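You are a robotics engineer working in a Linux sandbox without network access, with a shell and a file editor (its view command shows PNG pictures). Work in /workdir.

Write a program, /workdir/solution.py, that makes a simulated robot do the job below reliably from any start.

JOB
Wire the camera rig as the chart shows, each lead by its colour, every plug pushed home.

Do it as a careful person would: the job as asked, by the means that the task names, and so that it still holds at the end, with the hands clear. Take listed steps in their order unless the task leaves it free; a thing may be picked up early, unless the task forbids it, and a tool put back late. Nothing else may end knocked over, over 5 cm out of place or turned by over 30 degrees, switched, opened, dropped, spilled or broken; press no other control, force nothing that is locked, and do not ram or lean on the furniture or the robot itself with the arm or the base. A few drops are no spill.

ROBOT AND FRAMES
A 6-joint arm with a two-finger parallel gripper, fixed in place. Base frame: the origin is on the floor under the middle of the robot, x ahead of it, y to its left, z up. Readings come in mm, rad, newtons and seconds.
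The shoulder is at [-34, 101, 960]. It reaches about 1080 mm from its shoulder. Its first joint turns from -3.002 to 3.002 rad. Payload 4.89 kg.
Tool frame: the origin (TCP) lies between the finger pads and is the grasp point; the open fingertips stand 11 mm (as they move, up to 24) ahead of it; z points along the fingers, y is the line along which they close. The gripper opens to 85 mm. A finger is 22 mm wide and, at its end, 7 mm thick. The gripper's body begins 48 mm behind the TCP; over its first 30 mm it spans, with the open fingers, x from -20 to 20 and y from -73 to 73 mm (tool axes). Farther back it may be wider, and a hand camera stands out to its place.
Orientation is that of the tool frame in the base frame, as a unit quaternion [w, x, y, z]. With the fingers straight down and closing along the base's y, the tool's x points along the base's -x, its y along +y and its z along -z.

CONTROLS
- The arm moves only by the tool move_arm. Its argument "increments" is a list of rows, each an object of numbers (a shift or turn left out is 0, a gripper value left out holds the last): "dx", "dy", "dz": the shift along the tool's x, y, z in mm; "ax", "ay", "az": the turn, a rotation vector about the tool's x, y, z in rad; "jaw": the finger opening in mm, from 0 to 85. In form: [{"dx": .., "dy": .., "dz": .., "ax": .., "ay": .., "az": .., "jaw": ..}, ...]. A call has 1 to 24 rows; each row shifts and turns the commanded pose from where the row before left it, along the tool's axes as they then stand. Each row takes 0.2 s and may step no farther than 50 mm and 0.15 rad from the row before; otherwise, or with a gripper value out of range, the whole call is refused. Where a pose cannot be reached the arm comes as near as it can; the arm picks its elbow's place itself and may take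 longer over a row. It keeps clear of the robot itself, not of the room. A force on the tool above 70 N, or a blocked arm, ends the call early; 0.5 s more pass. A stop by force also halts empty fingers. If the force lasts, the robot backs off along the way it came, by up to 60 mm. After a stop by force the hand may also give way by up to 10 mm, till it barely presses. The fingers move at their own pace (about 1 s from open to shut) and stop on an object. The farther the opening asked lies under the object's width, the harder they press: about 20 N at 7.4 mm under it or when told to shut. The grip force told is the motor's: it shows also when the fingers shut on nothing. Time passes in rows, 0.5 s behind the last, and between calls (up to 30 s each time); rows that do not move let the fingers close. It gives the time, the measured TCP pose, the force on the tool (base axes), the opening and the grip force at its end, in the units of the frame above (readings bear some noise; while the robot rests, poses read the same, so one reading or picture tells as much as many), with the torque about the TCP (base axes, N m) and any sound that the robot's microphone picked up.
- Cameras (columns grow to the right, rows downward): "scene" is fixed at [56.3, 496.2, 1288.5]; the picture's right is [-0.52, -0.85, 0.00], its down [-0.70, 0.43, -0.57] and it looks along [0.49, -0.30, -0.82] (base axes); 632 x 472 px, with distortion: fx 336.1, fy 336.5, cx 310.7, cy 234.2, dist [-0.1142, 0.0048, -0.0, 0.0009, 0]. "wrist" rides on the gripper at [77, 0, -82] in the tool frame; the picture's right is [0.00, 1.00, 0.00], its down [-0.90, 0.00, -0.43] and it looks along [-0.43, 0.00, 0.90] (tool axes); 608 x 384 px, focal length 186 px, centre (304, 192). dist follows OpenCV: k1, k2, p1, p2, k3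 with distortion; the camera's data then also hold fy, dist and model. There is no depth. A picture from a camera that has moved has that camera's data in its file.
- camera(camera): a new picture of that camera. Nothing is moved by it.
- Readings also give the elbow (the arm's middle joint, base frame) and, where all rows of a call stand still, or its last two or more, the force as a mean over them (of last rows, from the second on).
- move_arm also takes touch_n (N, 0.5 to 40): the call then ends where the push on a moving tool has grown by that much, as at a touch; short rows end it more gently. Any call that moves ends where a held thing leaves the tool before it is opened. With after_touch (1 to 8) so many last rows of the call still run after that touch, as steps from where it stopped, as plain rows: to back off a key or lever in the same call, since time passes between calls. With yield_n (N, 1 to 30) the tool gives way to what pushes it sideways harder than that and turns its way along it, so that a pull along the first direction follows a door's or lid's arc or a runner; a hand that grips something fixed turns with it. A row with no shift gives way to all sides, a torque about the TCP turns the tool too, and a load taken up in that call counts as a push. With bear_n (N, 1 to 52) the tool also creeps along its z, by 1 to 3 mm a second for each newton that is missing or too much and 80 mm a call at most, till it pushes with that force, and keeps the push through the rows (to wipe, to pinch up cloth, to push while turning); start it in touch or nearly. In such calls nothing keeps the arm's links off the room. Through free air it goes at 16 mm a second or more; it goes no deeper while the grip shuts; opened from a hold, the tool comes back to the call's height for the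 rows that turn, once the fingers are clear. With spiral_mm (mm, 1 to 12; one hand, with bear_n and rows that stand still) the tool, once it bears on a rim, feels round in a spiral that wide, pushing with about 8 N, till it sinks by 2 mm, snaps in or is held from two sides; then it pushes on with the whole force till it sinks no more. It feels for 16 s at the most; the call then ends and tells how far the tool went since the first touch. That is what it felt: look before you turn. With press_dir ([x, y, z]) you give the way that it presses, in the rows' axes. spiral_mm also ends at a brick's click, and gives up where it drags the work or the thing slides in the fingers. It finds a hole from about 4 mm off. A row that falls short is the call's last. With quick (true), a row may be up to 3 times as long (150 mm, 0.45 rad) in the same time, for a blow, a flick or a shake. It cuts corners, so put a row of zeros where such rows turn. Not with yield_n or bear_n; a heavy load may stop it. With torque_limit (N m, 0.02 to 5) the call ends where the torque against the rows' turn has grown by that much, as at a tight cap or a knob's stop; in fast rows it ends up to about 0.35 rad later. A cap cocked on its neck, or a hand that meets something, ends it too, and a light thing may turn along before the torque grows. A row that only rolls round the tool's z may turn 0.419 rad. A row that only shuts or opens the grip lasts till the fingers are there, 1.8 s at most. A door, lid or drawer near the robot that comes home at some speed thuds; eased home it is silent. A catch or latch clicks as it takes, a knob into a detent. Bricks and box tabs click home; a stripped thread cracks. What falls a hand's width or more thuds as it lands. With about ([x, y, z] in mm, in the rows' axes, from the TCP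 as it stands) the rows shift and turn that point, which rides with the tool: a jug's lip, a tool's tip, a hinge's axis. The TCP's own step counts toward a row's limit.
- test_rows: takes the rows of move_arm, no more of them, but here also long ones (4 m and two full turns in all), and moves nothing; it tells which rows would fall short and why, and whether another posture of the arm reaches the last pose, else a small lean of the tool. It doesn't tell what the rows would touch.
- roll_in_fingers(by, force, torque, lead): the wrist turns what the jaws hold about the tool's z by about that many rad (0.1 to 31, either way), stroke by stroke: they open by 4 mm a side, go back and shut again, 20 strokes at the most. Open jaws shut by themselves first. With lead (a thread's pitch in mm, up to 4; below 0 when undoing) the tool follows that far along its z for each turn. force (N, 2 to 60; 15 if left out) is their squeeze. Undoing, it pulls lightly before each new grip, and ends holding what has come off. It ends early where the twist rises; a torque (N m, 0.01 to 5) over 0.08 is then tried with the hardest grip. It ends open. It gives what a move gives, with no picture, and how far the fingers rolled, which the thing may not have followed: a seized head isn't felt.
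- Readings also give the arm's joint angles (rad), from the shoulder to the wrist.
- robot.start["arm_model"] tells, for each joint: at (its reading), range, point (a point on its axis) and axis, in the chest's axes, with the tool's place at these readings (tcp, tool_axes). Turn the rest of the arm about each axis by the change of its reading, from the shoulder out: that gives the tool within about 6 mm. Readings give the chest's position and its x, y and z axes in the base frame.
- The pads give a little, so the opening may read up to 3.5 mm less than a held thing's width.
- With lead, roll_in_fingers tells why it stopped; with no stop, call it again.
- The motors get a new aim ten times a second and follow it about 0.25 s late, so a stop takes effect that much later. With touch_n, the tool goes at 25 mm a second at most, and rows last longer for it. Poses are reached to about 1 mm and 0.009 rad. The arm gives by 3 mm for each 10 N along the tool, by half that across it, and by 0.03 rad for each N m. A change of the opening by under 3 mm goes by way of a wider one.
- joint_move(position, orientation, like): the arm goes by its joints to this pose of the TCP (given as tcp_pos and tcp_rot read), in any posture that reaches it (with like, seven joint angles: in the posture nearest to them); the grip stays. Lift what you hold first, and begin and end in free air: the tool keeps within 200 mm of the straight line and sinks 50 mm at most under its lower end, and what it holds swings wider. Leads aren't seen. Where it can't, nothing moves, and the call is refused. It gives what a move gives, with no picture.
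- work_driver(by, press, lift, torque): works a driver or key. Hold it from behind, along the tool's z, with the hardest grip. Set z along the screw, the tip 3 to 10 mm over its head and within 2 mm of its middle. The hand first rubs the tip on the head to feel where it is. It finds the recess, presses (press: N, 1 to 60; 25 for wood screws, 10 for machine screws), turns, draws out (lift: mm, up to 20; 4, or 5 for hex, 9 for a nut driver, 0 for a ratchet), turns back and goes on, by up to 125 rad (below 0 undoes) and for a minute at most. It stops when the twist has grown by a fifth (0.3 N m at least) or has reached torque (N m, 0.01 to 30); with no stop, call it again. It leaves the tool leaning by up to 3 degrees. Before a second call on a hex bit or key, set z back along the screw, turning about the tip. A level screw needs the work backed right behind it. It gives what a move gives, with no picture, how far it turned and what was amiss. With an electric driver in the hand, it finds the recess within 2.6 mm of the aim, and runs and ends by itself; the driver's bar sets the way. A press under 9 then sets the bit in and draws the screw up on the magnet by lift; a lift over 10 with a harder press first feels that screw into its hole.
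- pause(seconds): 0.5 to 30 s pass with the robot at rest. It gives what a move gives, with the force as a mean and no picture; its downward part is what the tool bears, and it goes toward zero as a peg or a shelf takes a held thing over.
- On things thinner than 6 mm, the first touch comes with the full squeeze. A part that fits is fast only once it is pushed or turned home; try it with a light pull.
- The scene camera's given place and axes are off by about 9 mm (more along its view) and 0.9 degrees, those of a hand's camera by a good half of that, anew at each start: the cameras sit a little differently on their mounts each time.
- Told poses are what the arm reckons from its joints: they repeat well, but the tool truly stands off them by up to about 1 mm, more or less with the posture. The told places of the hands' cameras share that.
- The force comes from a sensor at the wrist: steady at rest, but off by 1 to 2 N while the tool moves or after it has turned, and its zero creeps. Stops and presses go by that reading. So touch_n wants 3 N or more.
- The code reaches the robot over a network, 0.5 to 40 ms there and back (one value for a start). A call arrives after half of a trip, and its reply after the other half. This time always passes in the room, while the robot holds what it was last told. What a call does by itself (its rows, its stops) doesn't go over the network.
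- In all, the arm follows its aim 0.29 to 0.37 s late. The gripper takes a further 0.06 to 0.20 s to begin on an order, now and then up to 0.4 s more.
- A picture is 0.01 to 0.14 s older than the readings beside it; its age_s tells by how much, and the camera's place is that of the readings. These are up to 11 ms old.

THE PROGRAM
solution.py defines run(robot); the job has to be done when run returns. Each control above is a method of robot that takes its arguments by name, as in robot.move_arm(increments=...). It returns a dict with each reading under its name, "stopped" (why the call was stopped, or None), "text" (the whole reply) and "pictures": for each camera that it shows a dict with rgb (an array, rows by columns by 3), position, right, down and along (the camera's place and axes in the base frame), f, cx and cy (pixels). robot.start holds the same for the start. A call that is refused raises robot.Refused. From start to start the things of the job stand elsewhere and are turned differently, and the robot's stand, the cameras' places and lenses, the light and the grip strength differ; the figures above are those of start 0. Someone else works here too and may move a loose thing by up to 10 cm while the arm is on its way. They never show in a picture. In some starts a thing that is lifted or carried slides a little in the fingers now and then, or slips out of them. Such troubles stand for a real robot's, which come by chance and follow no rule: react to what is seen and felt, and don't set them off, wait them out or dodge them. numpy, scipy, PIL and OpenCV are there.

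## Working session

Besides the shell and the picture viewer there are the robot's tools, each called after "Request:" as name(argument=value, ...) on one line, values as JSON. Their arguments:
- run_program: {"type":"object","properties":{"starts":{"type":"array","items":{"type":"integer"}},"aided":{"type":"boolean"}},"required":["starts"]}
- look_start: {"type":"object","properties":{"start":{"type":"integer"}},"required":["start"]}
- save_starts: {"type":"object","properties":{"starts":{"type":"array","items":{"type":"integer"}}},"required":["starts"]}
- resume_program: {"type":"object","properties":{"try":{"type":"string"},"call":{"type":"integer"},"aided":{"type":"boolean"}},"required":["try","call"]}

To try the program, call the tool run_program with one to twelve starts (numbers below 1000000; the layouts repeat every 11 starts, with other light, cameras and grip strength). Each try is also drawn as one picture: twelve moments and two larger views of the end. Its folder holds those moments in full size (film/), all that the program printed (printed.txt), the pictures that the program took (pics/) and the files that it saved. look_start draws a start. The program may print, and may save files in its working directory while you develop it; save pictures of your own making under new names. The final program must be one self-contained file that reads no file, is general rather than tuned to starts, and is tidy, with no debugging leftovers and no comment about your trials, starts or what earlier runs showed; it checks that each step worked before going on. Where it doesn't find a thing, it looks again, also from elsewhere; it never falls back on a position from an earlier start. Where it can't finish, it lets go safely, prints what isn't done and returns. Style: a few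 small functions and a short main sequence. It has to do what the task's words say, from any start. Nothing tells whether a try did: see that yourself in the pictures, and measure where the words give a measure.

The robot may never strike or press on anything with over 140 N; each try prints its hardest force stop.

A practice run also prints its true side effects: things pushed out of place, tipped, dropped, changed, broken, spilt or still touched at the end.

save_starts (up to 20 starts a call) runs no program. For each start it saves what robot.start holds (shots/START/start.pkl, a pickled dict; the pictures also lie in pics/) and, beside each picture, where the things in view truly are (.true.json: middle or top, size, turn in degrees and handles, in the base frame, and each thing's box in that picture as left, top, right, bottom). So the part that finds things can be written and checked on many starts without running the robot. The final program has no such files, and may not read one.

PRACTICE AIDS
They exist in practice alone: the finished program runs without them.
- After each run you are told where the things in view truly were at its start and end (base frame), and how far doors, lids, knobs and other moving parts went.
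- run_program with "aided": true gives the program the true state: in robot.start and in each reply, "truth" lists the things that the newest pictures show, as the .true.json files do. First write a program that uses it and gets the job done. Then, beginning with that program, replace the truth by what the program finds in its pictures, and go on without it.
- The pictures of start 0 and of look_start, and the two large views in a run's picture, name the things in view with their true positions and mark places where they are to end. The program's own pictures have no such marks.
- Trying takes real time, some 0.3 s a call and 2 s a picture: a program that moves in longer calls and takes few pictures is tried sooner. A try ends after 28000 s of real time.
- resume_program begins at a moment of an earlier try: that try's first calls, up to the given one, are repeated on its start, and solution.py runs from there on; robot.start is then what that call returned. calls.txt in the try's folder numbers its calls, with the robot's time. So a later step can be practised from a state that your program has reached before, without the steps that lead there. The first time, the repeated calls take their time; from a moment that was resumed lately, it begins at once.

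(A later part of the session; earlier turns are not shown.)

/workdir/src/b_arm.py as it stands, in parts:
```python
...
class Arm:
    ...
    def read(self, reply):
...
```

Request:
run_program(starts=[0,1,4,7], aided=true)

```text
start 0: the program ran to its end; ended at 1142 s after 657 calls; force stops 0; side effects: none; picture: runs/012_start0/film.png
truly, at the start (base frame, mm): blue lead middle [677.0, -17.0, 743.0]; blue plug middle [573.0, -80.0, 747.0], turned 41.0 degrees; blue plug middle [558.0, -43.0, 747.0], turned -49.0 degrees; green lead middle [797.0, 540.0, 744.0]; green plug middle [682.0, 499.0, 747.0], turned 114.0 degrees; green plug middle [676.0, 547.0, 747.0], turned 8.0 degrees; yellow lead middle [730.0, -174.0, 743.0]; yellow plug middle [606.0, -173.0, 747.0], turned -30.0 degrees; yellow plug middle [613.0, -134.0, 747.0], turned -41.0 degrees; purple lead middle [627.0, 603.0, 743.0]; purple plug middle [507.0, 572.0, 747.0], turned 26.0 degrees; purple plug middle [504.0, 612.0, 747.0], turned -20.0 degrees; orange lead middle [681.0, 545.0, 743.0]; orange plug middle [578.0, 482.0, 747.0], turned 15.0 degrees; orange plug middle [558.0, 518.0, 747.0], turned -124.0 degrees; red lead middle [755.0, 33.0, 767.0]
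truly, at the end (base frame, mm): blue lead middle [649.0, 419.0, 804.0]; blue plug middle [550.0, 387.0, 798.0], turned 82.0 degrees; blue plug middle [681.0, 391.0, 818.0], turned -94.0 degrees; green lead middle [607.0, 229.0, 829.0]; green plug middle [658.0, 156.0, 818.0], turned -94.0 degrees; green plug middle [545.0, 335.0, 799.0], turned -95.0 degrees; yellow lead middle [660.0, 327.0, 810.0]; yellow plug middle [540.0, 287.0, 796.0], turned -5.0 degrees; yellow plug middle [676.0, 343.0, 816.0], turned 106.0 degrees; purple lead middle [646.0, 233.0, 835.0]; purple plug middle [536.0, 238.0, 796.0], turned -27.0 degrees; purple plug middle [670.0, 273.0, 816.0], turned 59.0 degrees; orange lead middle [600.0, 104.0, 811.0]; orange plug middle [654.0, 109.0, 816.0], turned -30.0 degrees; orange plug middle [531.0, 188.0, 796.0], turned -29.0 degrees; red lead middle [625.0, 143.0, 822.0]
All six leads are connected.

start 1: the program ran to its end; ended at 1320 s after 704 calls; force stops 0; side effects: none; picture: runs/012_start1/film.png
truly, at the start (base frame, mm): blue lead middle [631.0, -186.0, 743.0]; blue plug middle [519.0, -215.0, 747.0], turned -133.0 degrees; blue plug middle [507.0, -177.0, 747.0], turned 126.0 degrees; green lead middle [798.0, 385.0, 743.0]; green plug middle [683.0, 345.0, 747.0], turned 80.0 degrees; green plug middle [676.0, 384.0, 747.0], turned 21.0 degrees; yellow lead middle [735.0, -357.0, 743.0]; yellow plug middle [618.0, -314.0, 747.0], turned -49.0 degrees; yellow plug middle [638.0, -279.0, 747.0], turned -60.0 degrees; purple lead middle [628.0, 579.0, 743.0]; purple plug middle [527.0, 506.0, 747.0], turned 6.0 degrees; purple plug middle [509.0, 542.0, 747.0], turned -4.0 degrees; orange lead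 middle [706.0, 424.0, 743.0]; orange plug middle [580.0, 411.0, 747.0], turned -156.0 degrees; orange plug middle [592.0, 450.0, 747.0], turned -15.0 degrees; red lead middle [687.0, -105.0, 743.0]
truly, at the end (base frame, mm): blue lead middle [635.0, 275.0, 803.0]; blue plug middle [679.0, 254.0, 818.0], turned -80.0 degrees; blue plug middle [553.0, 218.0, 798.0], turned 96.0 degrees; green lead middle [630.0, 79.0, 811.0]; green plug middle [712.0, 20.0, 818.0], turned 98.0 degrees; green plug middle [560.0, 168.0, 798.0], turned -83.0 degrees; yellow lead middle [657.0, 216.0, 833.0]; yellow plug middle [568.0, 119.0, 796.0], turned 75.0 degrees; yellow plug middle [686.0, 206.0, 816.0], turned 31.0 degrees; purple lead middle [662.0, 72.0, 837.0]; purple plug middle [575.0, 70.0, 796.0], turned 99.0 degrees; purple plug middle [696.0, 137.0, 816.0], turned -13.0 degrees; orange lead middle [707.0, -15.0, 820.0]; orange plug middle [582.0, 20.0, 796.0], turned -39.0 degrees; orange plug middle [720.0, -28.0, 816.0], turned 76.0 degrees; red lead middle [680.0, 18.0, 830.0]
All six leads are connected.

start 4: the program ran to its end; ended at 1238 s after 690 calls; force stops 0; side effects: none; picture: runs/012_start4/film.png
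truly, at the start (base frame, mm): blue lead middle [744.0, -147.0, 743.0]; blue plug middle [624.0, -133.0, 747.0], turned 167.0 degrees; blue plug middle [635.0, -95.0, 747.0], turned 119.0 degrees; green lead middle [862.0, 460.0, 743.0]; green plug middle [742.0, 423.0, 747.0], turned 175.0 degrees; green plug middle [750.0, 442.0, 747.0], turned -6.0 degrees; yellow lead middle [693.0, -163.0, 746.0]; yellow plug middle [590.0, -227.0, 747.0], turned 28.0 degrees; yellow plug middle [571.0, -192.0, 747.0], turned -6.0 degrees; purple lead middle [695.0, 589.0, 743.0]; purple plug middle [571.0, 567.0, 747.0], turned -111.0 degrees; purple plug middle [575.0, 606.0, 747.0], turned -99.0 degrees; orange lead middle [763.0, 520.0, 743.0]; orange plug middle [638.0, 517.0, 747.0], turned -96.0 degrees; orange plug middle [645.0, 556.0, 747.0], turned 21.0 degrees; red lead middle [842.0, -89.0, 743.0]
truly, at the end (base frame, mm): blue lead middle [698.0, 365.0, 800.0]; blue plug middle [609.0, 328.0, 798.0], turned 84.0 degrees; blue plug middle [740.0, 337.0, 818.0], turned -93.0 degrees; green lead middle [695.0, 199.0, 845.0]; green plug middle [724.0, 101.0, 818.0], turned -94.0 degrees; green plug middle [606.0, 278.0, 798.0], turned 86.0 degrees; yellow lead middle [701.0, 214.0, 825.0]; yellow plug middle [737.0, 289.0, 816.0], turned -95.0 degrees; yellow plug middle [602.0, 229.0, 796.0], turned -23.0 degrees; purple lead middle [704.0, 253.0, 832.0]; purple plug middle [599.0, 179.0, 796.0], turned -4.0 degrees; purple plug middle [732.0, 219.0, 816.0], turned 63.0 degrees; orange lead middle [715.0, 100.0, 833.0]; orange plug middle [596.0, 129.0, 796.0], turned -26.0 degrees; orange plug middle [721.0, 53.0, 816.0], turned 65.0 degrees; red lead middle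 [693.0, 81.0, 831.0]
All six leads are connected.

start 7: the program ran to its end; ended at 1646 s after 901 calls; force stops 0; side effects: none; picture: runs/012_start7/film.png
truly, at the start (base frame, mm): blue lead middle [742.0, -61.0, 744.0]; blue plug middle [643.0, -131.0, 747.0], turned 41.0 degrees; blue plug middle [625.0, -94.0, 747.0], turned -85.0 degrees; green lead middle [833.0, 499.0, 744.0]; green plug middle [712.0, 489.0, 747.0], turned -9.0 degrees; green plug middle [715.0, 528.0, 747.0], turned -93.0 degrees; yellow lead middle [756.0, -211.0, 743.0]; yellow plug middle [633.0, -223.0, 747.0], turned -24.0 degrees; yellow plug middle [635.0, -183.0, 747.0], turned -35.0 degrees; purple lead middle [677.0, 684.0, 743.0]; purple plug middle [570.0, 622.0, 747.0], turned 1.0 degrees; purple plug middle [556.0, 659.0, 747.0], turned -10.0 degrees; orange lead middle [734.0, 486.0, 743.0]; orange plug middle [611.0, 468.0, 747.0], turned -175.0 degrees; orange plug middle [612.0, 508.0, 747.0], turned -98.0 degrees; red lead middle [783.0, -35.0, 745.0]
truly, at the end (base frame, mm): blue lead middle [741.0, 338.0, 829.0]; blue plug middle [750.0, 334.0, 818.0], turned 87.0 degrees; blue plug middle [619.0, 320.0, 799.0], turned -91.0 degrees; green lead middle [698.0, 209.0, 828.0]; green plug middle [618.0, 270.0, 798.0], turned 89.0 degrees; green plug middle [744.0, 99.0, 819.0], turned -90.0 degrees; yellow lead middle [714.0, 207.0, 822.0]; yellow plug middle [748.0, 287.0, 816.0], turned -119.0 degrees; yellow plug middle [617.0, 221.0, 796.0], turned -21.0 degrees; purple lead middle [700.0, 288.0, 813.0]; purple plug middle [617.0, 171.0, 796.0], turned 0.0 degrees; purple plug middle [623.0, 428.0, 751.0], turned -100.0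 degrees; orange lead middle [736.0, 66.0, 827.0]; orange plug middle [744.0, 51.0, 816.0], turned -25.0 degrees; orange plug middle [615.0, 121.0, 796.0], turned -1.0 degrees; red lead middle [715.0, 106.0, 827.0]
Not done: purple
```

```bash
cd /workdir; cat > lg.py <<'E'
# one line per step
import re,sys
for d in sys.argv[1:]:
    a=None
    if ':' in d: d,a=d.split(':',1)
    t=open(f'runs/{d}/log.txt').read(); print('==',d)
    out=[]
    for st in re.split(r'\n(?=\[\d+\])',t)[1:]:
        L=st.split('\n'); o=re.match(r'\[(\d+)\]',L[0]).group(1)+' n%d'%len(eval(L[0][L[0].index('s [')+2:]))
        for l in L[1:]:
            l=l.strip()
            if m:=re.match(r'seen (\w+) \[(.*?)\] m\S+ (\S+)',l): o+=' %s(%s)%s'%(m[1][:2],','.join('%.0f'%float(x) for x in m[2].split()),'' if float(m[3])>.9 else 'f'+m[3])
            elif m:=re.match(r'crowd (\S+) (\S+)',l): o+=('' if m[1]==m[2]=='0.00' else f' c{m[1]}/{m[2]}')
            elif m:=re.match(r'lean (\S+)',l): o+=' L'+m[1] if m[1][0] in '01' else ''
            elif m:=re.match(r'again \[(.*?)\] (\S+)',l):
                v=[float(x) for x in m[1].split()]
                if max(map(abs,v))>2 or float(m[2])<.8: o+=' a(%.0f,%.0f)%s'%(v[0],v[1],'' if float(m[2])>.8 else 'f'+m[2])
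            elif m:=re.match(r'in (\d+) yaw (\S+) (\S+) depth (\S+) sank (\S+)',l): o+=f' in{m[1]}y{float(m[2]):.1f}'+('OK' if m[3]=='snap' else f'FAIL d{m[4]} s{m[5]}')
            elif l.startswith('square'): o+=' sq?' if 'False' in l else ''
            elif 'STOP' in l and 'as much as was asked' in l: o+=' T'
            elif 'SHORT' in l: o+=' SHORT'
            elif m:=re.match(r'shift \((\w+), \[(\S+), (\S+)\], (\S+), (\S+)\)',l): o+=' >%s%.0f,%.0f,%s,L%s'%('R' if m[1]=='True' else '',float(m[2]),float(m[3]),m[4],m[5])
            elif re.match(r'([a-z]-?\d+ ?)*$',l) or l.startswith(('land','blade')): pass
            else: o+=' |'+re.sub(r'\s+',' ',l)[:70]
        out.append(o)
    print('\n'.join(eval('out[%s]'%a) if a else out))
E
python3 lg.py 012_start{0,1,4,7}
```

```text
== 012_start0
36 n0 re(644,15,747,-161,2,8) >545,13,-162,L0.8 T a(-5,0) in5y-0.4OK
78 n1 re(533,-162,749,-89,13,8) >521,-155,-89,L0.92 T in9y-2.0OK
118 n2 bl(559,-44,747,-158,1,8) L1.05 |[128] STOP stopped in row 11: the held thing left the tool; the comman |[128] HEARD thud |mishap stopped in row 11: the held thing left the tool; the command
141 n2 bl(574,-81,746,-157,1,8) L1.05 SHORT SHORT in0y1.6OK
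176 n3 bl(520,676,747,95,2,-3) >533,673,130,L1.05 a(3,-0) in6y0.0OK
216 n4 pu(510,571,747,-175,-0,1) L0.8 SHORT SHORT SHORT SHORT in3y-0.4OK
253 n5 pu(613,-34,746,-93,1,6) >593,-47,-94,L0.92 T T
280 n5 pu(598,-58,747,-108,1,5) L0.92 a(10,1) |no grip [ 0.3 -0.2 -0. 0. 0. ] 14.3 >593,-47,-108,L0.8 a(-17,2)
305 n5 pu(706,48,715,138,-8,-17)f0.00
322 n5 |start over purple |[325] HEARD pop in3y-0.4OK
348 n5 pu(693,-4,747,-84,1,3) >617,-47,-84,L0.8 T a(2,-1) in8y-2.0OK
388 n6 or(560,517,747,-157,-0,1) >557,517,-174,L0.8 T SHORT SHORT SHORT SHORT SHORT in4y-0.4OK
434 n7 or(552,-107,746,-97,1,4) L0.92 sq? in11y-2.0OK
466 n8 gr(635,504,747,-145,1,8) >617,517,163,L0.8 T a(-7,2) a(-5,0) sq? in1y-1.6OK
507 n9 gr(682,550,747,86,2,-8) >677,553,120,L0.92 T a(-5,-1) a(-2,-0) sq? in10y1.6OK
547 n10 ye(609,-175,747,170,-0,2) L1.05 SHORT SHORT SHORT SHORT in2y0.0OK
584 n11 ye(634,580,750,85,16,-6) >605,565,102,L0.8 T |no grip [ 0.2 -0.2 0.3 0. -0. ] 18.9
614 n11 ye(603,559,750,91,14,-6) >593,565,108,L0.8 T sq? in7y2.0FAIL d8.5 s5.6 in7y2.0OK
658 n12 |All six leads are connected.
== 012_start1
36 n0 bl(508,-179,746,-164,1,0) L1.05 in0y1.6OK
70 n1 bl(675,485,747,76,1,-4) >642,495,110,L1.05 a(3,-0) in6y1.6OK
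110 n2 re(580,-160,747,-159,2,1) L0.92 in5y-0.8OK
145 n3 re(762,-254,746,-83,2,3) L0.8 in9y-2.0OK
177 n4 or(583,409,747,163,1,-0) L0.92 in4y-0.8OK
210 n5 or(693,-211,747,-82,1,4) >690,-213,-100,L0.8 a(-8,-1) sq? in11y-2.0OK
250 n6 gr(677,383,747,-170,1,1) >618,363,-170,L0.92 T a(-10,0) SHORT SHORT SHORT SHORT SHORT
283 n6 gr(629,365,747,-158,1,2) >606,363,-158,L0.92 sq? in1y-1.6OK
324 n7 gr(610,399,746,93,2,-7) >594,399,93,L0.92 T sq? in10y0.0FAIL d3.8 s4.0 sq? in10y1.6FAIL d-1.5 s0.4 sq? in10y0.0FAIL d3.7 s5.8 T
384 n7 gr(495,-85,749,-167,2,-21) >510,-117,-81,L0.92 T a(-3,-2) sq? in10y0.0OK
426 n8 ye(620,-318,747,151,1,-2) L0.92 in2y-0.4OK
458 n9 ye(687,-112,756,-51,76,-18) c0.18/0.18 |shift False
473 n9 ye(687,-112,756,-109,30,22) >618,-153,-109,L0.8 T a(-11,0)
502 n9 ye(622,-141,749,-111,10,3) >606,-153,-111,L0.8 T a(-18,1)
532 n9 ye(679,-40,735,36,58,-14)f0.20
547 n9 ye(801,-192,717,136,66,29)f0.00
564 n9 |start over yellow |[567] HEARD pop in2y1.2OK
591 n9 ye(596,413,749,97,14,-4) >594,411,97,L0.92 T a(6,1) a(5,1) in7y2.0OK
631 n10 pu(530,506,747,-153,1,1) L0.8 sq? in3y1.6OK
665 n11 pu(666,-189,747,-89,1,2) >642,-189,-89,L0.8 in8y-2.0OK
705 n12 |All six leads are connected.
== 012_start4
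36 n0 gr(746,434,752,-123,8,2)f0.87 c0.07/0.30 >750,434,-71,L1.05 a(6,-1) T |no grip [ 0.3 -0.2 7.7 -0. 0. ] 23.7
59 n0 ye(573,-190,747,-151,1,3) L1.05 in2y-0.4OK
91 n1 ye(554,-58,746,-100,1,4) >558,-58,-83,L0.8 T a(2,-1) in7y-1.6OK
131 n2 re(722,-66,747,180,1,2) >714,-82,179,L0.8 T T
158 n2 re(716,-82,747,-179,0,1) >714,-82,-179,L0.8 T in5y-0.4OK
198 n3 re(617,-229,748,-94,6,6) L0.92 sq? in9y-2.0OK
230 n4 gr(744,430,753,-124,2,-1) c0.08/0.26 >750,434,-73,L0.92 T |no grip [ 0.4 -0.1 7.5 0. 0. ] 23.0
252 n4 bl(623,-132,747,164,1,2) L1.05 in0y1.6OK
285 n5 bl(632,620,749,98,14,-6) c0.07/0.02 >570,494,81,L1.05 T a(12,5)
313 n5 bl(564,507,747,118,2,-1) >558,506,135,L0.92 T in6y0.0OK
353 n6 gr(744,430,753,-123,2,-1) c0.08/0.23 >762,458,-37,L1.05 T |no grip [-0.3 0.8 7.6 0. 0. ] 22.7
375 n6 or(640,518,747,176,1,2) >642,518,159,L0.8 T in4y-0.4OK
416 n7 or(673,-155,747,-100,1,4) L0.92 sq? in11y-2.0OK
448 n8 gr(748,436,752,55,9,-3) c0.11/0.30 >678,482,55,L0.8 a(5,0) T |no grip [-0.3 -0. 8.5 0. 0. ] 23.0
470 n8 pu(573,568,747,176,1,1) >558,554,176,L0.8 sq? in3y0.0OK
511 n9 pu(652,-65,749,-107,1,-19) >654,-70,-90,L0.8 T sq? in8y-0.4OK
551 n10 gr(747,431,752,-111,-5,-1)f0.80 c0.11/0.29 >R774,458,-60,L1.05 a(-5,-2) T |no grip [-0.1 -0.3 8. 0. 0. ] 22.7
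574 n10 |start over green |cable [802.5 465. 742.9] [802.7 464.7 743.4] 27.368573860472843 T |cable width 3.2 [ 0.3 0. -2.4]
598 n10 |mishap no room to look
610 n10 gr(623,595,748,170,-4,4) >618,590,152,L0.8 T a(-3,1) sq? in1y-1.6OK
651 n11 gr(644,538,747,99,2,-1) >642,542,133,L0.92 a(5,-2) a(6,-0) sq? in10y1.6OK
691 n12 |All six leads are connected.
== 012_start7
36 n0 ye(638,-183,747,176,-0,0) L1.05 in2y-0.4OK
68 n1 ye(538,-41,751,-124,24,2) >560,-59,-141,L0.92 T a(2,2) in7y-2.0OK SHORT
109 n2 gr(711,488,747,175,-0,10) c0.00/0.11 >692,553,141,L0.8 T T
136 n2 SHORT gr(706,534,753,-54,-6,-8) c0.05/0.11 c0.08/0.16 >704,553,-54,L1.05 a(3,2) T |no grip [0.5 0.2 6.2 0. 0. ] 22.8
159 n2 gr(701,539,754,-56,-4,2) c0.02/0.05 c0.04/0.05 >704,553,-57,L0.92 a(9,2)
177 n2 re(661,-53,748,-179,1,2) c0.01/0.06 L0.8 in5y-0.4OK
209 n3 re(695,-232,747,-98,1,5) L0.92 sq? in9y-2.0OK
241 n4 SHORT gr(706,533,754,-54,-1,-44)f0.87 c0.06/0.15 >704,553,-54,L1.05 a(5,1) T |no grip [-0.7 0.2 5.6 0. 0. ] 23.2
264 n4 gr(701,540,754,-57,-4,4)f0.87 c0.02/0.05 c0.04/0.08 >704,553,-57,L0.92 a(9,1) T |no grip [-0.1 0. 5.7 0. 0. ] 22.8
287 n4 bl(613,-90,747,-128,0,1) L0.92 in0y0.0OK
320 n5 bl(633,555,747,143,2,1) L1.05 sq? in6y1.6OK
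352 n6 gr(696,551,748,141,8,-10) c0.04/0.03 >692,553,141,L0.8 a(-5,2) T |no grip [ 0.1 0.4 8.8 -0. 0. ] 22.8
376 n6 gr(700,525,747,177,3,-10) c0.28/0.30 |shift False
393 n6 pu(557,660,747,-159,0,1) >560,661,149,L0.92 T a(-10,1) SHORT SHORT SHORT SHORT SHORT
426 n6 pu(570,621,747,158,0,2) L0.8 in3y0.0OK
459 n7 pu(678,-99,747,-107,0,4) >680,-107,-107,L0.8 T sq? in8y-0.4OK
499 n8 gr(696,551,748,141,8,-10) c0.03/0.05 >692,553,141,L0.8 a(-5,2) T |no grip [ 0.6 -0.6 9. 0. 0. ] 23.6
523 n8 gr(700,525,747,177,2,-9) c0.28/0.31 |shift False
540 n8 or(613,507,747,180,0,2) >584,505,180,L0.8 T in4y0.0OK
581 n9 or(678,-173,746,-87,0,6) L0.8 in11y-2.0OK
613 n10 gr(701,525,746,-176,-15,-10) c0.15/0.05 >704,529,132,L0.92 T |no grip [ 0.5 0.2 9.4 -0. 0. ] 23.6
637 n10 gr(698,553,747,148,7,-11) c0.02/0.01 >692,553,130,L0.92 T |no grip [ 0.1 -0.2 11.3 0. 0. ] 22.8
661 n10 gr(699,524,748,177,0,8) c0.09/0.02 >692,529,143,L0.8 T |no grip [ 0.2 0.5 8.9 -0. 0. ] 22.4
683 n10 |start over green |cable [809.8 475.3 742.8] [809.4 474.9 744. ] 38.15308743589094 T |cable width 3.2 [-0.1 -0.3 -3.5]
708 n10 gr(661,588,747,61,1,-10) L0.8 a(-1,-6) sq? T in1y-1.6FAIL d-3.6 s0.6 T in1y0.0OK
749 n11 gr(633,488,747,66,1,-8) L0.92 sq? T in10y0.0FAIL d6.0 s11.2 in10y0.0FAIL d4.9 s2.0 in10y0.0OK |not standing purple 8
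790 n11 pu(831,432,715,-126,-69,-44)f0.00
806 n11 |start over purple |[809] HEARD pop |[810] HEARD pop in3y0.0OK
832 n11 pu(697,459,749,149,6,-5) L0.8 |no grip [-0.5 0.2 -0.3 -0. -0. ] 19.6 >632,457,115,L0.8 T a(-18,-3)
869 n11 pu(643,439,749,148,5,7) >620,433,165,L0.92 T a(-4,2) |no grip [-0.8 -0.1 -0.6 -0. 0. ] 19.6 SHORT |Not done: purple
```

```bash
cd /workdir; ls; wc -l src/*.py; cat src/a_head.py src/b_arm.py
```

```text
base.py
cal1.npy
e1.py
e2.py
e3.py
e4.py
e5.py
first.pkl
g1.py
g2.py
g3.py
g4.py
g5.py
g6.py
lg.py
lib.py
mk.sh
mont.py
pics
rec.py
replay.py
runs
shots
show.py
sol_009.py
solution.py
src
src_009
start0
survey.pkl
sv.py
t1.py
t10.py
t11.py
t12.py
t13.py
t14.py
t15.py
t2.py
t3.py
t4.py
t5.py
t6.py
t7.py
t8.py
t9.py
v
z.py
   53 src/a_head.py
  113 src/b_arm.py
  116 src/c_rig.py
  123 src/d_scene.py
   28 src/dev.py
  236 src/e_plugs.py
  274 src/f_plan.py
  414 src/g_do.py
 1357 total
"""Wire the camera rig as its chart shows.

Lengths are in mm, angles in rad.  A tool pose is (x, y, z, yaw, lean): at yaw 0 the hand
camera is on the robot's side, and a positive lean tips the hand away from its camera.
"""
import cv2
import numpy as np
from scipy.ndimage import map_coordinates
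from scipy.optimize import least_squares
from scipy.spatial import cKDTree
from scipy.spatial.transform import Rotation

UP = np.array([0.0, 0.0, 1.0])
SHOULDER = np.array([60.0, 0.0, 960.0])
FINGER_REACH, FINGER_HALF = 24.0, 11.0
WIDE, AJAR = 85.0, 23.0

# The rig, from the middle of the hub's top: x towards the devices, y to the left.
SOCKETS = np.array([[0, y, 0] for y in (125, 75, 25, -25, -75, -125)]
                   + [[130, y, 20.2] for y in (142, 94, 24, -24, -94, -142)], float)
SQUARE = 23.7
HUB_HEIGHT = 44.0
RIG_BOXES = np.array([[[-44, -182, -50], [178, 182, -37]],     # plate
                      [[-30, -159, -50], [30, 159, 0]],        # hub
                      [[99, -48, -50], [162, 48, 20]],         # strobe
                      [[99, 69, -50], [162, 167, 20]],         # cameras
                      [[99, -167, -50], [162, -69, 20]],
                      [[82, -140, -30], [99, 140, 10]]], float)  # lenses
TABLE_DEPTH, TABLE_HALF = 550, 550
CHART_FOOT, CHART_HALF, CHART_TOP, CHART_LEAN = 330, 212, 265, 0.53

HUES = {"red": (-15, 11), "orange": (11, 33), "yellow": (33, 65),
        "green": (95, 165), "blue": (203, 240), "purple": (245, 295)}
BLADED = ("blue", "green")
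PIN_LENGTH = {"red": 10, "orange": 14, "yellow": 14, "green": 9, "blue": 9, "purple": 14}
PIN_SPAN = {"red": 3.2, "orange": 2.2, "yellow": 2.2, "green": 6.5, "blue": 6.5, "purple": 2.2}


def turn(x=0.0, y=0.0, z=0.0):
    return Rotation.from_rotvec([x, y, z]).as_matrix()


def wrap(angle):
    return (angle + np.pi) % (2 * np.pi) - np.pi


def flat(angle):
    return np.array([np.cos(angle), np.sin(angle), 0.0])


def tool_axes(pose):
    return turn(z=pose[3]) @ turn(y=pose[4]) @ np.diag([-1.0, 1.0, -1.0])


# ---------------------------------------------------------------- the arm and its camera

class View:
    """A picture with the true place and axes of the camera that took it."""

    def __init__(self, picture, mount):
        self.rgb = picture["rgb"].astype(np.float32)
        self.f = picture["f"]
        self.middle = np.array([picture["cx"], picture["cy"]]) - 0.5
        self.told = (np.array(picture["position"]),
                     np.column_stack([picture["right"], picture["down"], picture["along"]]))
        self.remount(mount)

    def remount(self, mount):
        place, axes = self.told
        self.place, self.axes = place + axes @ mount[:3], axes @ turn(*mount[3:6])

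    def pixels(self, points):
        d = (np.asarray(points) - self.place) @ self.axes
        return d[..., :2] / np.maximum(d[..., 2:], 1.0) * self.f + self.middle

    def rays(self, pixels):
        d = (np.asarray(pixels, float) - self.middle) / self.f
        return np.concatenate([d, np.ones_like(d[..., :1])], -1) @ self.axes.T

    def on_level(self, pixels, z):
        d = self.rays(pixels)
        return self.place + d * (z - self.place[2]) / d[..., 2:]


def sample(image, pixels, outside=0.0):
    return map_coordinates(image, [pixels[..., 1], pixels[..., 0]], order=1, cval=outside)


class Mishap(Exception):
    """The arm was stopped, or what it held has left the fingers."""


class Arm:
    """Moves the tool through poses and keeps the newest readings."""

    def __init__(self, robot):
        self.robot = robot
        self.mount, self.aim = np.zeros(6), np.eye(3)
        self.read(robot.start)

    def read(self, reply):
        w, x, y, z = reply["tcp_rot"]
        self.reply, self.width, self.stop = reply, reply["width"], reply.get("stopped") or ""
        self.place = np.array(reply["tcp_pos"], float)
        self.axes = Rotation.from_quat([x, y, z, w]).as_matrix()
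        self.short = "out of reach" in reply.get("text", "")
        if self.short or "measured" in self.stop or np.abs(self.axes - self.aim).max() > 0.04:
            self.aim = self.axes
        side = self.aim[:, 1]
        yaw = np.arctan2(-side[0], side[1])
        lean = np.arctan2(-self.aim[:, 2] @ flat(yaw), -self.aim[2, 2])
        about = reply["joint angles"][0] - reply["joint angles"][6]
        self.pose = np.array([*self.place, about + wrap(yaw - about), lean])

    def rows(self, poses):
        rows, place = [], self.place
        for pose in poses:
            goal = tool_axes(pose)
            change = [*(self.aim.T @ (pose[:3] - place)), *Rotation.from_matrix(self.aim.T @ goal).as_rotvec()]
            rows.append(dict(zip(("dx", "dy", "dz", "ax", "ay", "az"), map(float, change))))
            place, self.aim = pose[:3], goal
        return rows

    def move(self, *poses, step=46.0, jaw=None, rest=0, **options):
        """Go through the poses, as near as the arm reaches, and rest for so many rows; False at a touch."""
        poses, shortfalls = [*poses, *poses[-1:] * rest], 0
        while poses and shortfalls < 8:
            poses = between([self.pose, *poses], step)
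            rows = self.rows(poses[:24])
            if jaw is not None:
                rows[0]["jaw"] = jaw
            self.read(self.robot.move_arm(increments=rows, **options))
            if "as much as was asked" in self.stop:
                return False
            if self.stop:
                raise Mishap(self.stop)
            shortfalls += self.short
            done = np.argmin([stride(pose - self.pose) for pose in poses[:24]]) + 2 if self.short else 24
            poses = poses[done:]
        return True

    def jaw(self, opening):
        self.read(self.robot.move_arm(increments=[{"jaw": opening}]))

    def feel_in(self):
        """Bear straight down, feel round for a hole and push into it."""
        self.read(self.robot.move_arm(increments=[{"dx": 0.0}] * 3, bear_n=22, spiral_mm=5,
                                      press_dir=(-self.axes[2]).tolist()))

    def look(self):
        return View(self.robot.camera(camera="wrist")["pictures"]["wrist"], self.mount)


def stride(change):
    """The length of a change of pose, with 0.0028 rad counting as a mm."""
    return max(np.linalg.norm(change[:3]), np.linalg.norm(change[3:]) / 0.0028)


def between(poses, step):
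    """The poses after the first, filled in to steps of that length."""
    filled = []
    for a, b in zip(poses, poses[1:]):
        change = np.asarray(b, float) - a
        count = max(1, int(np.ceil(stride(change) / step - 0.05)))
        filled += [a + change * (k + 1) / count for k in range(count)]
    return filled
```

```bash
cd /workdir; cat src/g_do.py
```

```text
# ---------------------------------------------------------------- looking

def side_views(arm, rig):
    """Pictures of both halves of the table and of the rig between them."""
    side, views = 1 if arm.place[1] > rig[1] else -1, []
    for y, lean in ((300, 0.15), (300, -0.35), (0, 0.0), (-300, -0.35), (-300, 0.15)):
        arm.move([rig[0] + 75, rig[1] + side * y, rig[2] + 186, 0, lean], jaw=WIDE, rest=1)
        views.append(arm.look())
    return views


def set_up(arm):
    """The scene with the wiring that the chart shows, or None."""
    rig, views = find_rig(arm)
    if rig is None:
        return None
    scene = Scene(rig, views + side_views(arm, rig))
    for back, up, lean in ((270, 290, -0.85), (240, 340, -0.7), (300, 250, -1.0), (220, 400, -0.5)):
        travel(arm, scene, [*scene.chart_point(0, 0) + [-back, 0, up], 0, lean], WIDE, 200)
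        scene.wiring = read_chart(scene, arm.look())
        if scene.wiring:
            return scene
    return None


def survey(arm, scene):
    """Look over the table; follow the rig if it has moved, and forget any plug that has left its socket."""
    side = 300 if arm.place[1] > scene.origin[1] else -300
    travel(arm, scene, [*scene.origin + [75, side, 186], 0, 0.15], AJAR, 150)
    views = side_views(arm, scene.origin)
    rig = guess_rig(views[2]) if len(scene.plugged) < 5 else None
    if rig is not None and np.linalg.norm(rig[:2] - scene.origin[:2]) + 150 * abs(rig[3] - scene.yaw) > 15:
        print("   rig moved", rig)  # DEV
        rig = find_rig(arm)[0]
        if rig is not None:
            scene.place_rig(rig)
    for socket, hold in list(scene.plugged.items()):
        if max(filled(scene, view, standing(scene, hold.colour, socket)) for view in views) < 0.5:
            print("   not standing", hold.colour, socket)  # DEV
            del scene.plugged[socket]
    return Leads(scene, views)


def close_views(arm, scene, place, heading):
    """Pictures from close by on both sides of something that lies along a heading."""
    outward, views = np.arctan2(place[1], place[0]), []
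    stances = [(up, yaw, 0) for up in (55, 95) for yaw in (heading + np.pi, heading, outward)]
    stances += [(up, outward + off, lean) for up in (95, 150, 230) for lean in (0, -0.45) for off in (0, 0.7, -0.7)]
    for aside in (60, -60):
        poses = []
        for up, yaw, lean in stances:
            pose = np.array([*place + aside * flat(heading + np.pi / 2), yaw, lean])
            pose[:3] -= tool_axes(pose) @ [50, 0, up]
            poses.append(best_winding(scene, pose, AJAR, 40))
        pose, gap = max(poses, key=lambda pair: min(pair[1], 12))
        if gap < 2:
            raise Mishap("no room to look")
        travel(arm, scene, pose, AJAR, 62)
        views.append(arm.look())
    return views


def inspect(arm, scene, plug):
    """A close look at a plug: the plug (None if it isn't there) and the pictures."""
    views = close_views(arm, scene, plug.place, plug.heading)
    patches = [Patch(scene, view, plug.colour, plug.place, 36) for view in views]
    guesses = [Plug(plug.colour, plug.state + [0, 0, 0, about, 0, 0]) for about in (0, np.pi)]
    plug = min((fit_plug(patches, guess, [8, 8, 8, 0.5, 0.3, 0.3]) for guess in guesses), key=lambda p: p.misfit)
    print("   seen", plug, '%.2f' % min(filled(scene, view, plug) for view in views))  # DEV
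    if min(filled(scene, view, plug) for view in views) < 0.6:
        return None, views
    if abs(plug.dip) < 0.07 and abs(plug.roll) < 0.15 and abs(plug.place[2] - scene.table - 7) < 1.8:
        level = Plug(plug.colour, [*plug.place[:2], scene.table + 7, plug.heading, 0, 0])
        plug = fit_plug(patches, level, [3, 3, 0, 0.2, 0, 0])
    return plug, views


# ---------------------------------------------------------------- taking plugs

def let_go(arm, opening=AJAR):
    arm.jaw(opening)
    back = arm.pose.copy()
    back[:3] += 25 * (UP - arm.axes[:, 2])
    arm.move(back, raised(back, 30), step=20)


def wound(arm, pose):
    """The pose, with the wrist wound as it is now."""
    return np.array([*pose[:3], arm.pose[3] + wrap(pose[3] - arm.pose[3]), pose[4]])


def look_again(arm, scene, plug, slack):
    """The plug as the hand's camera shows it now, or None if it has gone; and the picture."""
    view = arm.look()
    again = fit_plug([Patch(scene, view, plug.colour, plug.place)], plug, slack)
    print("   again", (again.place - plug.place) @ plug.axes, "%.2f" % filled(scene, view, again))  # DEV
    return again if filled(scene, view, again) > 0.6 and np.linalg.norm(again.place - plug.place) < 9 else None, view


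def close_on(arm, scene, plug, pose, under):
    """Lower the fingers round a plug and shut them; how it sits in them, or None."""
    if not arm.move(pose, step=5, touch_n=7):
        arm.move(raised(arm.pose, 0.7))
    if arm.place[2] < pose[2] + under - 1.2:
        arm.jaw(0.0)
        if 12.5 < arm.width < (16 if pose[4] else 21):
            seen, view = look_again(arm, scene, plug, [3, 3, 0, 0.3, 0, 0])
            if seen:
                return Hold(seen, arm.place, arm.axes, view)
    print("   no grip", (arm.pose - pose).round(2), arm.width)  # DEV
    let_go(arm, AJAR + 4)
    return None


def pick(arm, scene, plug, lean, reverse, under):
    """Grip a plug where it lies; how it sits in the fingers, or None."""
    travel(arm, scene, raised(grip_pose(plug, lean, reverse, under), 30), AJAR, 80)
    plug = look_again(arm, scene, plug, [6, 6, 0, 0.4, 0, 0])[0]
    if plug is None:
        return None
    pose = wound(arm, grip_pose(plug, lean, reverse, under))
    arm.move(raised(pose, 16), step=15)
    return close_on(arm, scene, plug, pose, under)


def put_down(arm, scene, hold, pose):
    """Bring the held plug down on the table at a pose, pin first so that its cable trails behind."""
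    behind = raised(pose, 30)
    behind[:3] += 30 * flat(pose[3]) * (-1 if hold.reversed else 1)
    arm.move(*route(scene, arm.pose, behind, AJAR, 60), raised(pose, 10), step=25)
    arm.move(raised(pose, -1), step=4, touch_n=5)


def tilt_hand(arm, scene, hold, heading, lean):
    """Lean the hand over a plug just put down, the loosened fingers keeping it in line, and grip it again."""
    plug = Plug(hold.colour, [*(arm.place + arm.axes @ hold.place)[:2], scene.table + 7, heading, 0, 0])
    arm.jaw(arm.width + 3.5)
    tilts = np.linspace(max(arm.pose[4], 0.05), lean, 8)
    if arm.move(*(wound(arm, grip_pose(plug, tilt, under=3)) for tilt in tilts), step=25, touch_n=12):
        plug = look_again(arm, scene, plug, [8, 1, 0, 0.1, 0, 0])[0]
        if plug:
            plug = Plug(hold.colour, [*plug.place, heading, 0, 0])
            return close_on(arm, scene, plug, wound(arm, grip_pose(plug, lean)), 4.5)
    let_go(arm, AJAR + 9)
    return None


def grasp(arm, scene, leads, plug):
    """Get a plug into the leaning hand, straight away or by way of a free place; how it sits there, or None."""
    def depth(along, tolerated):
        high, low = (crowding(scene, views, plug, along, heights) for heights in ((1, 5), (-5,)))
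        print("   crowd %.2f %.2f" % (high, low))  # DEV
        return high < tolerated and np.clip(plug.place[2] - scene.table - (4.8 if low > 0.02 else 2.5), 2.2, 6)

    plug, views = inspect(arm, scene, plug)
    if plug is None:
        return None
    lean = abs(plug.dip) < 0.15 and abs(plug.roll) < 0.25 and tilt_for(scene, plug)
    under = lean and depth((-22, 11), 0.02)
    print("   lean", under and lean)  # DEV
    hold = under and pick(arm, scene, plug, lean, False, under)
    if hold:
        return hold
    under = depth((-12, 11), 0.15)
    plan = under and plan_shift(scene, leads, plug)
    print("   shift", plan and (plan[0], plan[1].place[:2].round().tolist(), round(np.degrees(plan[1].heading)), plan[3]))  # DEV
    hold = plan and pick(arm, scene, plug, 0, plan[0], under)
    if not hold:
        return None
    reverse, laid, yaw, lean = plan
    pose = hold.lying(laid.place, laid.heading)
    put_down(arm, scene, hold, np.array([*pose[:3], yaw, pose[4]]))
    return let_go(arm, AJAR + 9) if reverse else tilt_hand(arm, scene, hold, laid.heading, lean)


def give_back(arm, scene, leads, hold):
    """Lay a plug that won't go in on the table again."""
    side = 1 if scene.local(arm.place)[1] > 0 else -1
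    near = Plug(hold.colour, [*scene.room([60, side * 300, 7 - HUB_HEIGHT]), side * np.pi / 2, 0, 0])
    poses = (best_winding(scene, hold.lying(laid.place, laid.heading), AJAR, 25) for laid in resting_places(scene, leads, near))
    arm.move(raised(arm.pose, max(0, scene.table + 200 - arm.place[2])))
    put_down(arm, scene, hold, next((pose for pose, gap in poses if gap > 6), hold.lying(near.place, near.heading)))
    let_go(arm, AJAR + 9)


# ---------------------------------------------------------------- plugging in

def hanging_way(scene, leads, colour, start, goal, lean):
    """Poses that lift a whole lead off the table and carry it, clear of the rig, to over a place."""
    middle = np.median(np.vstack([leads.points[colour], start]), 0)
    here, there = scene.local(np.array([middle, goal]))[:, 1]
    stops = [((start + middle) / 2, 300), (middle, 470 if abs(here) > 230 else 590)]
    stops += [(scene.room([0, y, 0]), 590) for y in np.sign(there) * np.array([-220, 0, 220]) if (y - here) * there > 0]
    return [aloft(scene, place, height, np.arctan2(place[1], place[0]) / 2, lean) for place, height in stops]


def lay_out(arm, scene, leads, hold, spot, yaw):
    """Lift the whole lead and lay its other plug at a spot, on the way to the hub; a picture from aloft."""
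    away = (spot - scene.sockets[min(scene.wiring[hold.colour])]) * [1, 1, 0]
    away /= np.linalg.norm(away)
    lean = max(hold.lean - np.pi / 2, -0.55)
    over = aloft(scene, spot + 15 * away, 470, yaw, lean)
    carry(arm, scene, 70, *hanging_way(scene, leads, hold.colour, arm.place, spot, lean), over, step=28, rest=8)
    view = arm.look()
    arm.move(raised(over, -50), aloft(scene, spot - 60 * away, 345, yaw, lean), step=16)
    return view


def bring_over(arm, scene, hold, socket, yaw):
    """Lift a lead's second plug so that the slack hangs between the hub and the devices; a picture from aloft."""
    side, lean = np.sign(scene.local(arm.place)[1]), max(hold.lean - np.pi / 2, -0.55)
    way = [aloft(scene, scene.room([80, y, 0]), 250, yaw, lean) for y in (side * 200, SOCKETS[socket, 1] + side * 30)]
    carry(arm, scene, 80, *way, step=25, rest=1)
    return arm.look()


def socket_shift(scene, view, socket):
    """How far a socket's square shows from where it was taken to be; nothing if it is hidden."""
    local, pixels = matched_corners(view, [*scene.origin, scene.yaw], 9)
    own = np.linalg.norm(local - SOCKETS[socket], axis=1) < 20
    print("   square", own.any())  # DEV
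    return (view.on_level(pixels[own], scene.sockets[socket][2]) - scene.room(local[own])).mean(0) if own.any() else 0


def plug_in(arm, scene, hold, socket, yaw):
    """Push the held plug into a socket till it snaps home; False, with the plug still held, if it won't."""
    arm.move(*(hold.upright(scene.sockets[socket] + up * UP, yaw) for up in (65, 32)), step=20, rest=1)
    pose = hold.upright(scene.sockets[socket] + socket_shift(scene, arm.look(), socket), yaw)
    arm.move(raised(pose, 14), step=15)
    arm.move(raised(pose, 2), step=4, touch_n=6)
    for regrips in range(3):
        arm.feel_in()
        sank = -arm.reply.get("the tool went since the first touch", [0, 0, 0])[2]
        print("   in %d yaw %.2f" % (socket, yaw - scene.yaw), arm.reply.get("heard"), "depth %.1f sank %.1f" % (pose[2] - arm.place[2], sank), (arm.place - pose[:3])[:2], arm.width)  # DEV
        if "snap" in str(arm.reply.get("heard")):
            return True
        if regrips == 2 or min(sank, pose[2] - arm.place[2]) < 4 - 2 * regrips:
            break
        arm.jaw(arm.width + 3.5)
        arm.move(raised(arm.pose, 4), step=4)
        arm.jaw(0.0)
        hold.tip += 4 * -arm.axes[2]
    arm.move(raised(pose, 12), raised(pose, 65), step=12)
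    return False


def deliver(arm, scene, leads, hold):
    """Take the held plug to its socket, the hub's first; True if it is home."""
    socket = min(scene.empty_sockets(hold.colour))
    if scene.filled_sockets(hold.colour):
        wish = np.sign(scene.local(arm.place)[1]) * (1.9 if socket > 5 else 0.3)
        view = bring_over(arm, scene, hold, socket, np.clip(wish, -1.5, 1.5))
    else:
        spot = landing_place(scene, leads, hold.colour)[1]
        scene.landings[hold.colour].append(spot)
        print("   land", spot.round(), scene.local(spot).round())  # DEV
        wish = np.sign(scene.local(spot)[1]) * 0.5
        view = lay_out(arm, scene, leads, hold, spot, wish)
    if hold.on_edge is None:
        hold.on_edge = hold.colour in BLADED and blade_on_edge(hold, [hold.view, view])
    for on_edge in (hold.on_edge, not hold.on_edge, hold.on_edge):
        yaw, gap = entry_yaw(scene, hold, socket, on_edge, wish)
        if arm.width > 10 and gap > -4 and plug_in(arm, scene, hold, socket, yaw):
            scene.plugged[socket], hold.home, hold.on_edge = hold, arm.pose, on_edge
            let_go(arm)
            return True
    if arm.width > 10:
        give_back(arm, scene, leads, hold)
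    return False


# ---------------------------------------------------------------- leads that offer no plug to grip

def unplug(arm, scene, socket):
    """Pull a plug out of its socket again; how it sits in the fingers, or None."""
    hold = scene.plugged[socket]
    back = raised(hold.home, 25)
    back[:3] -= 25 * tool_axes(back)[:, 2]
    travel(arm, scene, raised(back, 30), AJAR + 6, 185)
    if arm.move(back, raised(hold.home, 1), step=6, touch_n=8):
        arm.jaw(0.0)
        if 12.5 < arm.width < 16:
            arm.move(raised(hold.home, 25), step=5)
            return scene.plugged.pop(socket)
    let_go(arm)
    return None


def take_cable(arm, scene, colour, place, heading):
    """Grip a cable from above near a place; True if it is in the fingers."""
    views = close_views(arm, scene, place, heading)
    spots = place + np.array([[0, y, z] for y in np.arange(-25, 25.1) for z in np.arange(-3, 70.0)]) @ turn(z=heading).T
    cover = np.mean([np.min([sample(colour_maps(scene, view)[colour], view.pixels(spots + x * flat(heading)))
                             for view in views], 0) for x in (-4, 0, 4)], 0)
    if cover.max() < 0.6:
        return False
    best = spots[np.argmax(np.minimum(cover, 0.9) - 0.002 * np.linalg.norm(spots - place, axis=1))]
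    core = np.average(spots, axis=0, weights=cover ** 2 * (np.linalg.norm(spots - best, axis=1) < 6))
    poses = [best_winding(scene, np.array([*core + 24 * UP, heading + about, 0]), AJAR) for about in (0, np.pi)]
    pose, gap = max(poses, key=lambda pair: pair[1])
    print("   cable", place, core, gap)  # DEV
    if gap <= -1:
        return False
    travel(arm, scene, raised(pose, 25), AJAR - 3, 80)
    if not arm.move(raised(pose, -8), step=5, touch_n=5):
        arm.move(raised(arm.pose, 0.7))
    arm.jaw(0.0)
    print("   cable width", arm.width, arm.place - pose[:3])  # DEV
    if not 1.5 < arm.width < 16:
        let_go(arm)
        return False
    return True


def spread_out(arm, scene, leads, colour, setbacks):
    """Take a lead by its cable and lay it out on a free stretch of the table."""
    for place, heading in cable_places(scene, leads, colour):
        poses = [np.array([*place + 26 * UP, heading + about, 0]) for about in (0, np.pi)]
        if not setbacks.at(colour, place) and max(best_winding(scene, pose, AJAR)[1] for pose in poses) > 1:
            setbacks.add(colour, place)
            if take_cable(arm, scene, colour, place, heading):
                first, last = free_stretch(scene, leads, colour)
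                way = hanging_way(scene, leads, colour, place, first, -0.4)
                way += [aloft(scene, first, height, 0, -0.4) for height in (430, 230)]
                carry(arm, scene, 70, *way, aloft(scene, last, 45, 0, 0), step=22)
                let_go(arm, AJAR + 9)
            return


def start_over(arm, scene, leads, colour, setbacks):
    """Lift a lead as a whole, by its plug in the rig or by its cable, to lay it elsewhere; True if it went in."""
    print("   start over", colour)  # DEV
    for socket in scene.filled_sockets(colour):
        hold = unplug(arm, scene, socket)
        if hold:
            return deliver(arm, scene, leads, hold)
    spread_out(arm, scene, leads, colour, setbacks)
    return False


# ---------------------------------------------------------------- the job

class Setbacks:
    """Where things haven't worked since a plug last went in, and how often each lead has been started over."""

    def __init__(self):
        self.places, self.restarts = [], dict.fromkeys(HUES, 0)

    def add(self, colour, place):
        self.places.append((colour, place))

    def at(self, colour, place):
        return sum(c == colour and np.linalg.norm(p - place) < 12 for c, p in self.places)


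def choose(scene, leads, setbacks):
    """The colour to go on with and its best plug, or None for a plug if the lead has to be started over."""
    def lead_merit(colour):
        if scene.filled_sockets(colour):
            return 70
        near_rig = np.abs(scene.local(np.vstack([leads.points[colour], SHOULDER]))[:, 1]).mean()
        return (min(landing_place(scene, leads, colour)[0], 40) / 2 - 12 * min(leads.covered[colour], 3) ** 1.6
                - 0.05 * near_rig + 8 * (colour in BLADED))

    def plug_merit(plug):
        space = leads.space(plug.colour, plug.place, 30)
        free = space(plug.points([[x, y, 0] for x in (-12, 0, 8) for y in (-9, 9)])).min()
        return 2 * np.clip(free, -3, 10) + 5 * bool(tilt_for(scene, plug)) - 45 * setbacks.at(plug.colour, plug.place)

    choices = []
    for colour in filter(scene.empty_sockets, HUES):
        merit = lead_merit(colour)
        choices += [(merit + plug_merit(plug), colour, plug) for plug in leads.plugs[colour]]
        choices.append((merit - 24 - 15 * setbacks.restarts[colour], colour, None))
    print("  ", " ".join("%s%.0f" % (c[0], m) for m, c, p in choices if p))  # DEV
    return max(choices, key=lambda choice: choice[0])[1:]


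def next_step(arm, scene, leads, setbacks):
    """Put one more plug in, or else change something so that it may work the next time."""
    colour, plug = choose(scene, leads, setbacks)
    if plug is None:
        setbacks.restarts[colour] += 1
        done = start_over(arm, scene, leads, colour, setbacks)
    else:
        setbacks.add(colour, plug.place)
        hold = grasp(arm, scene, leads, plug)
        done = hold and deliver(arm, scene, leads, hold)
    if done:
        setbacks.places.clear()


def run(robot):
    np.set_printoptions(suppress=True, precision=1, linewidth=200)  # DEV
    arm, setbacks = Arm(robot), Setbacks()
    scene = set_up(arm)
    if scene is None:
        print("Not done: the rig or its chart wasn't found.")
        return
    leads = survey(arm, scene)
    for _ in range(30):
        print("[%d] %.0fs" % (len(REC.log), arm.reply["clock"]), sorted(scene.plugged))  # DEV
        if len(scene.plugged) == len(SOCKETS):
            break
        try:
            next_step(arm, scene, leads, setbacks)
        except Mishap as mishap:
            print("   mishap", str(mishap)[:60])  # DEV
            arm.jaw(AJAR + 9)
        leads = survey(arm, scene)
    missing = [colour for colour in HUES if scene.empty_sockets(colour)]
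    print("Not done: " + ", ".join(missing) if missing else "All six leads are connected.")
```

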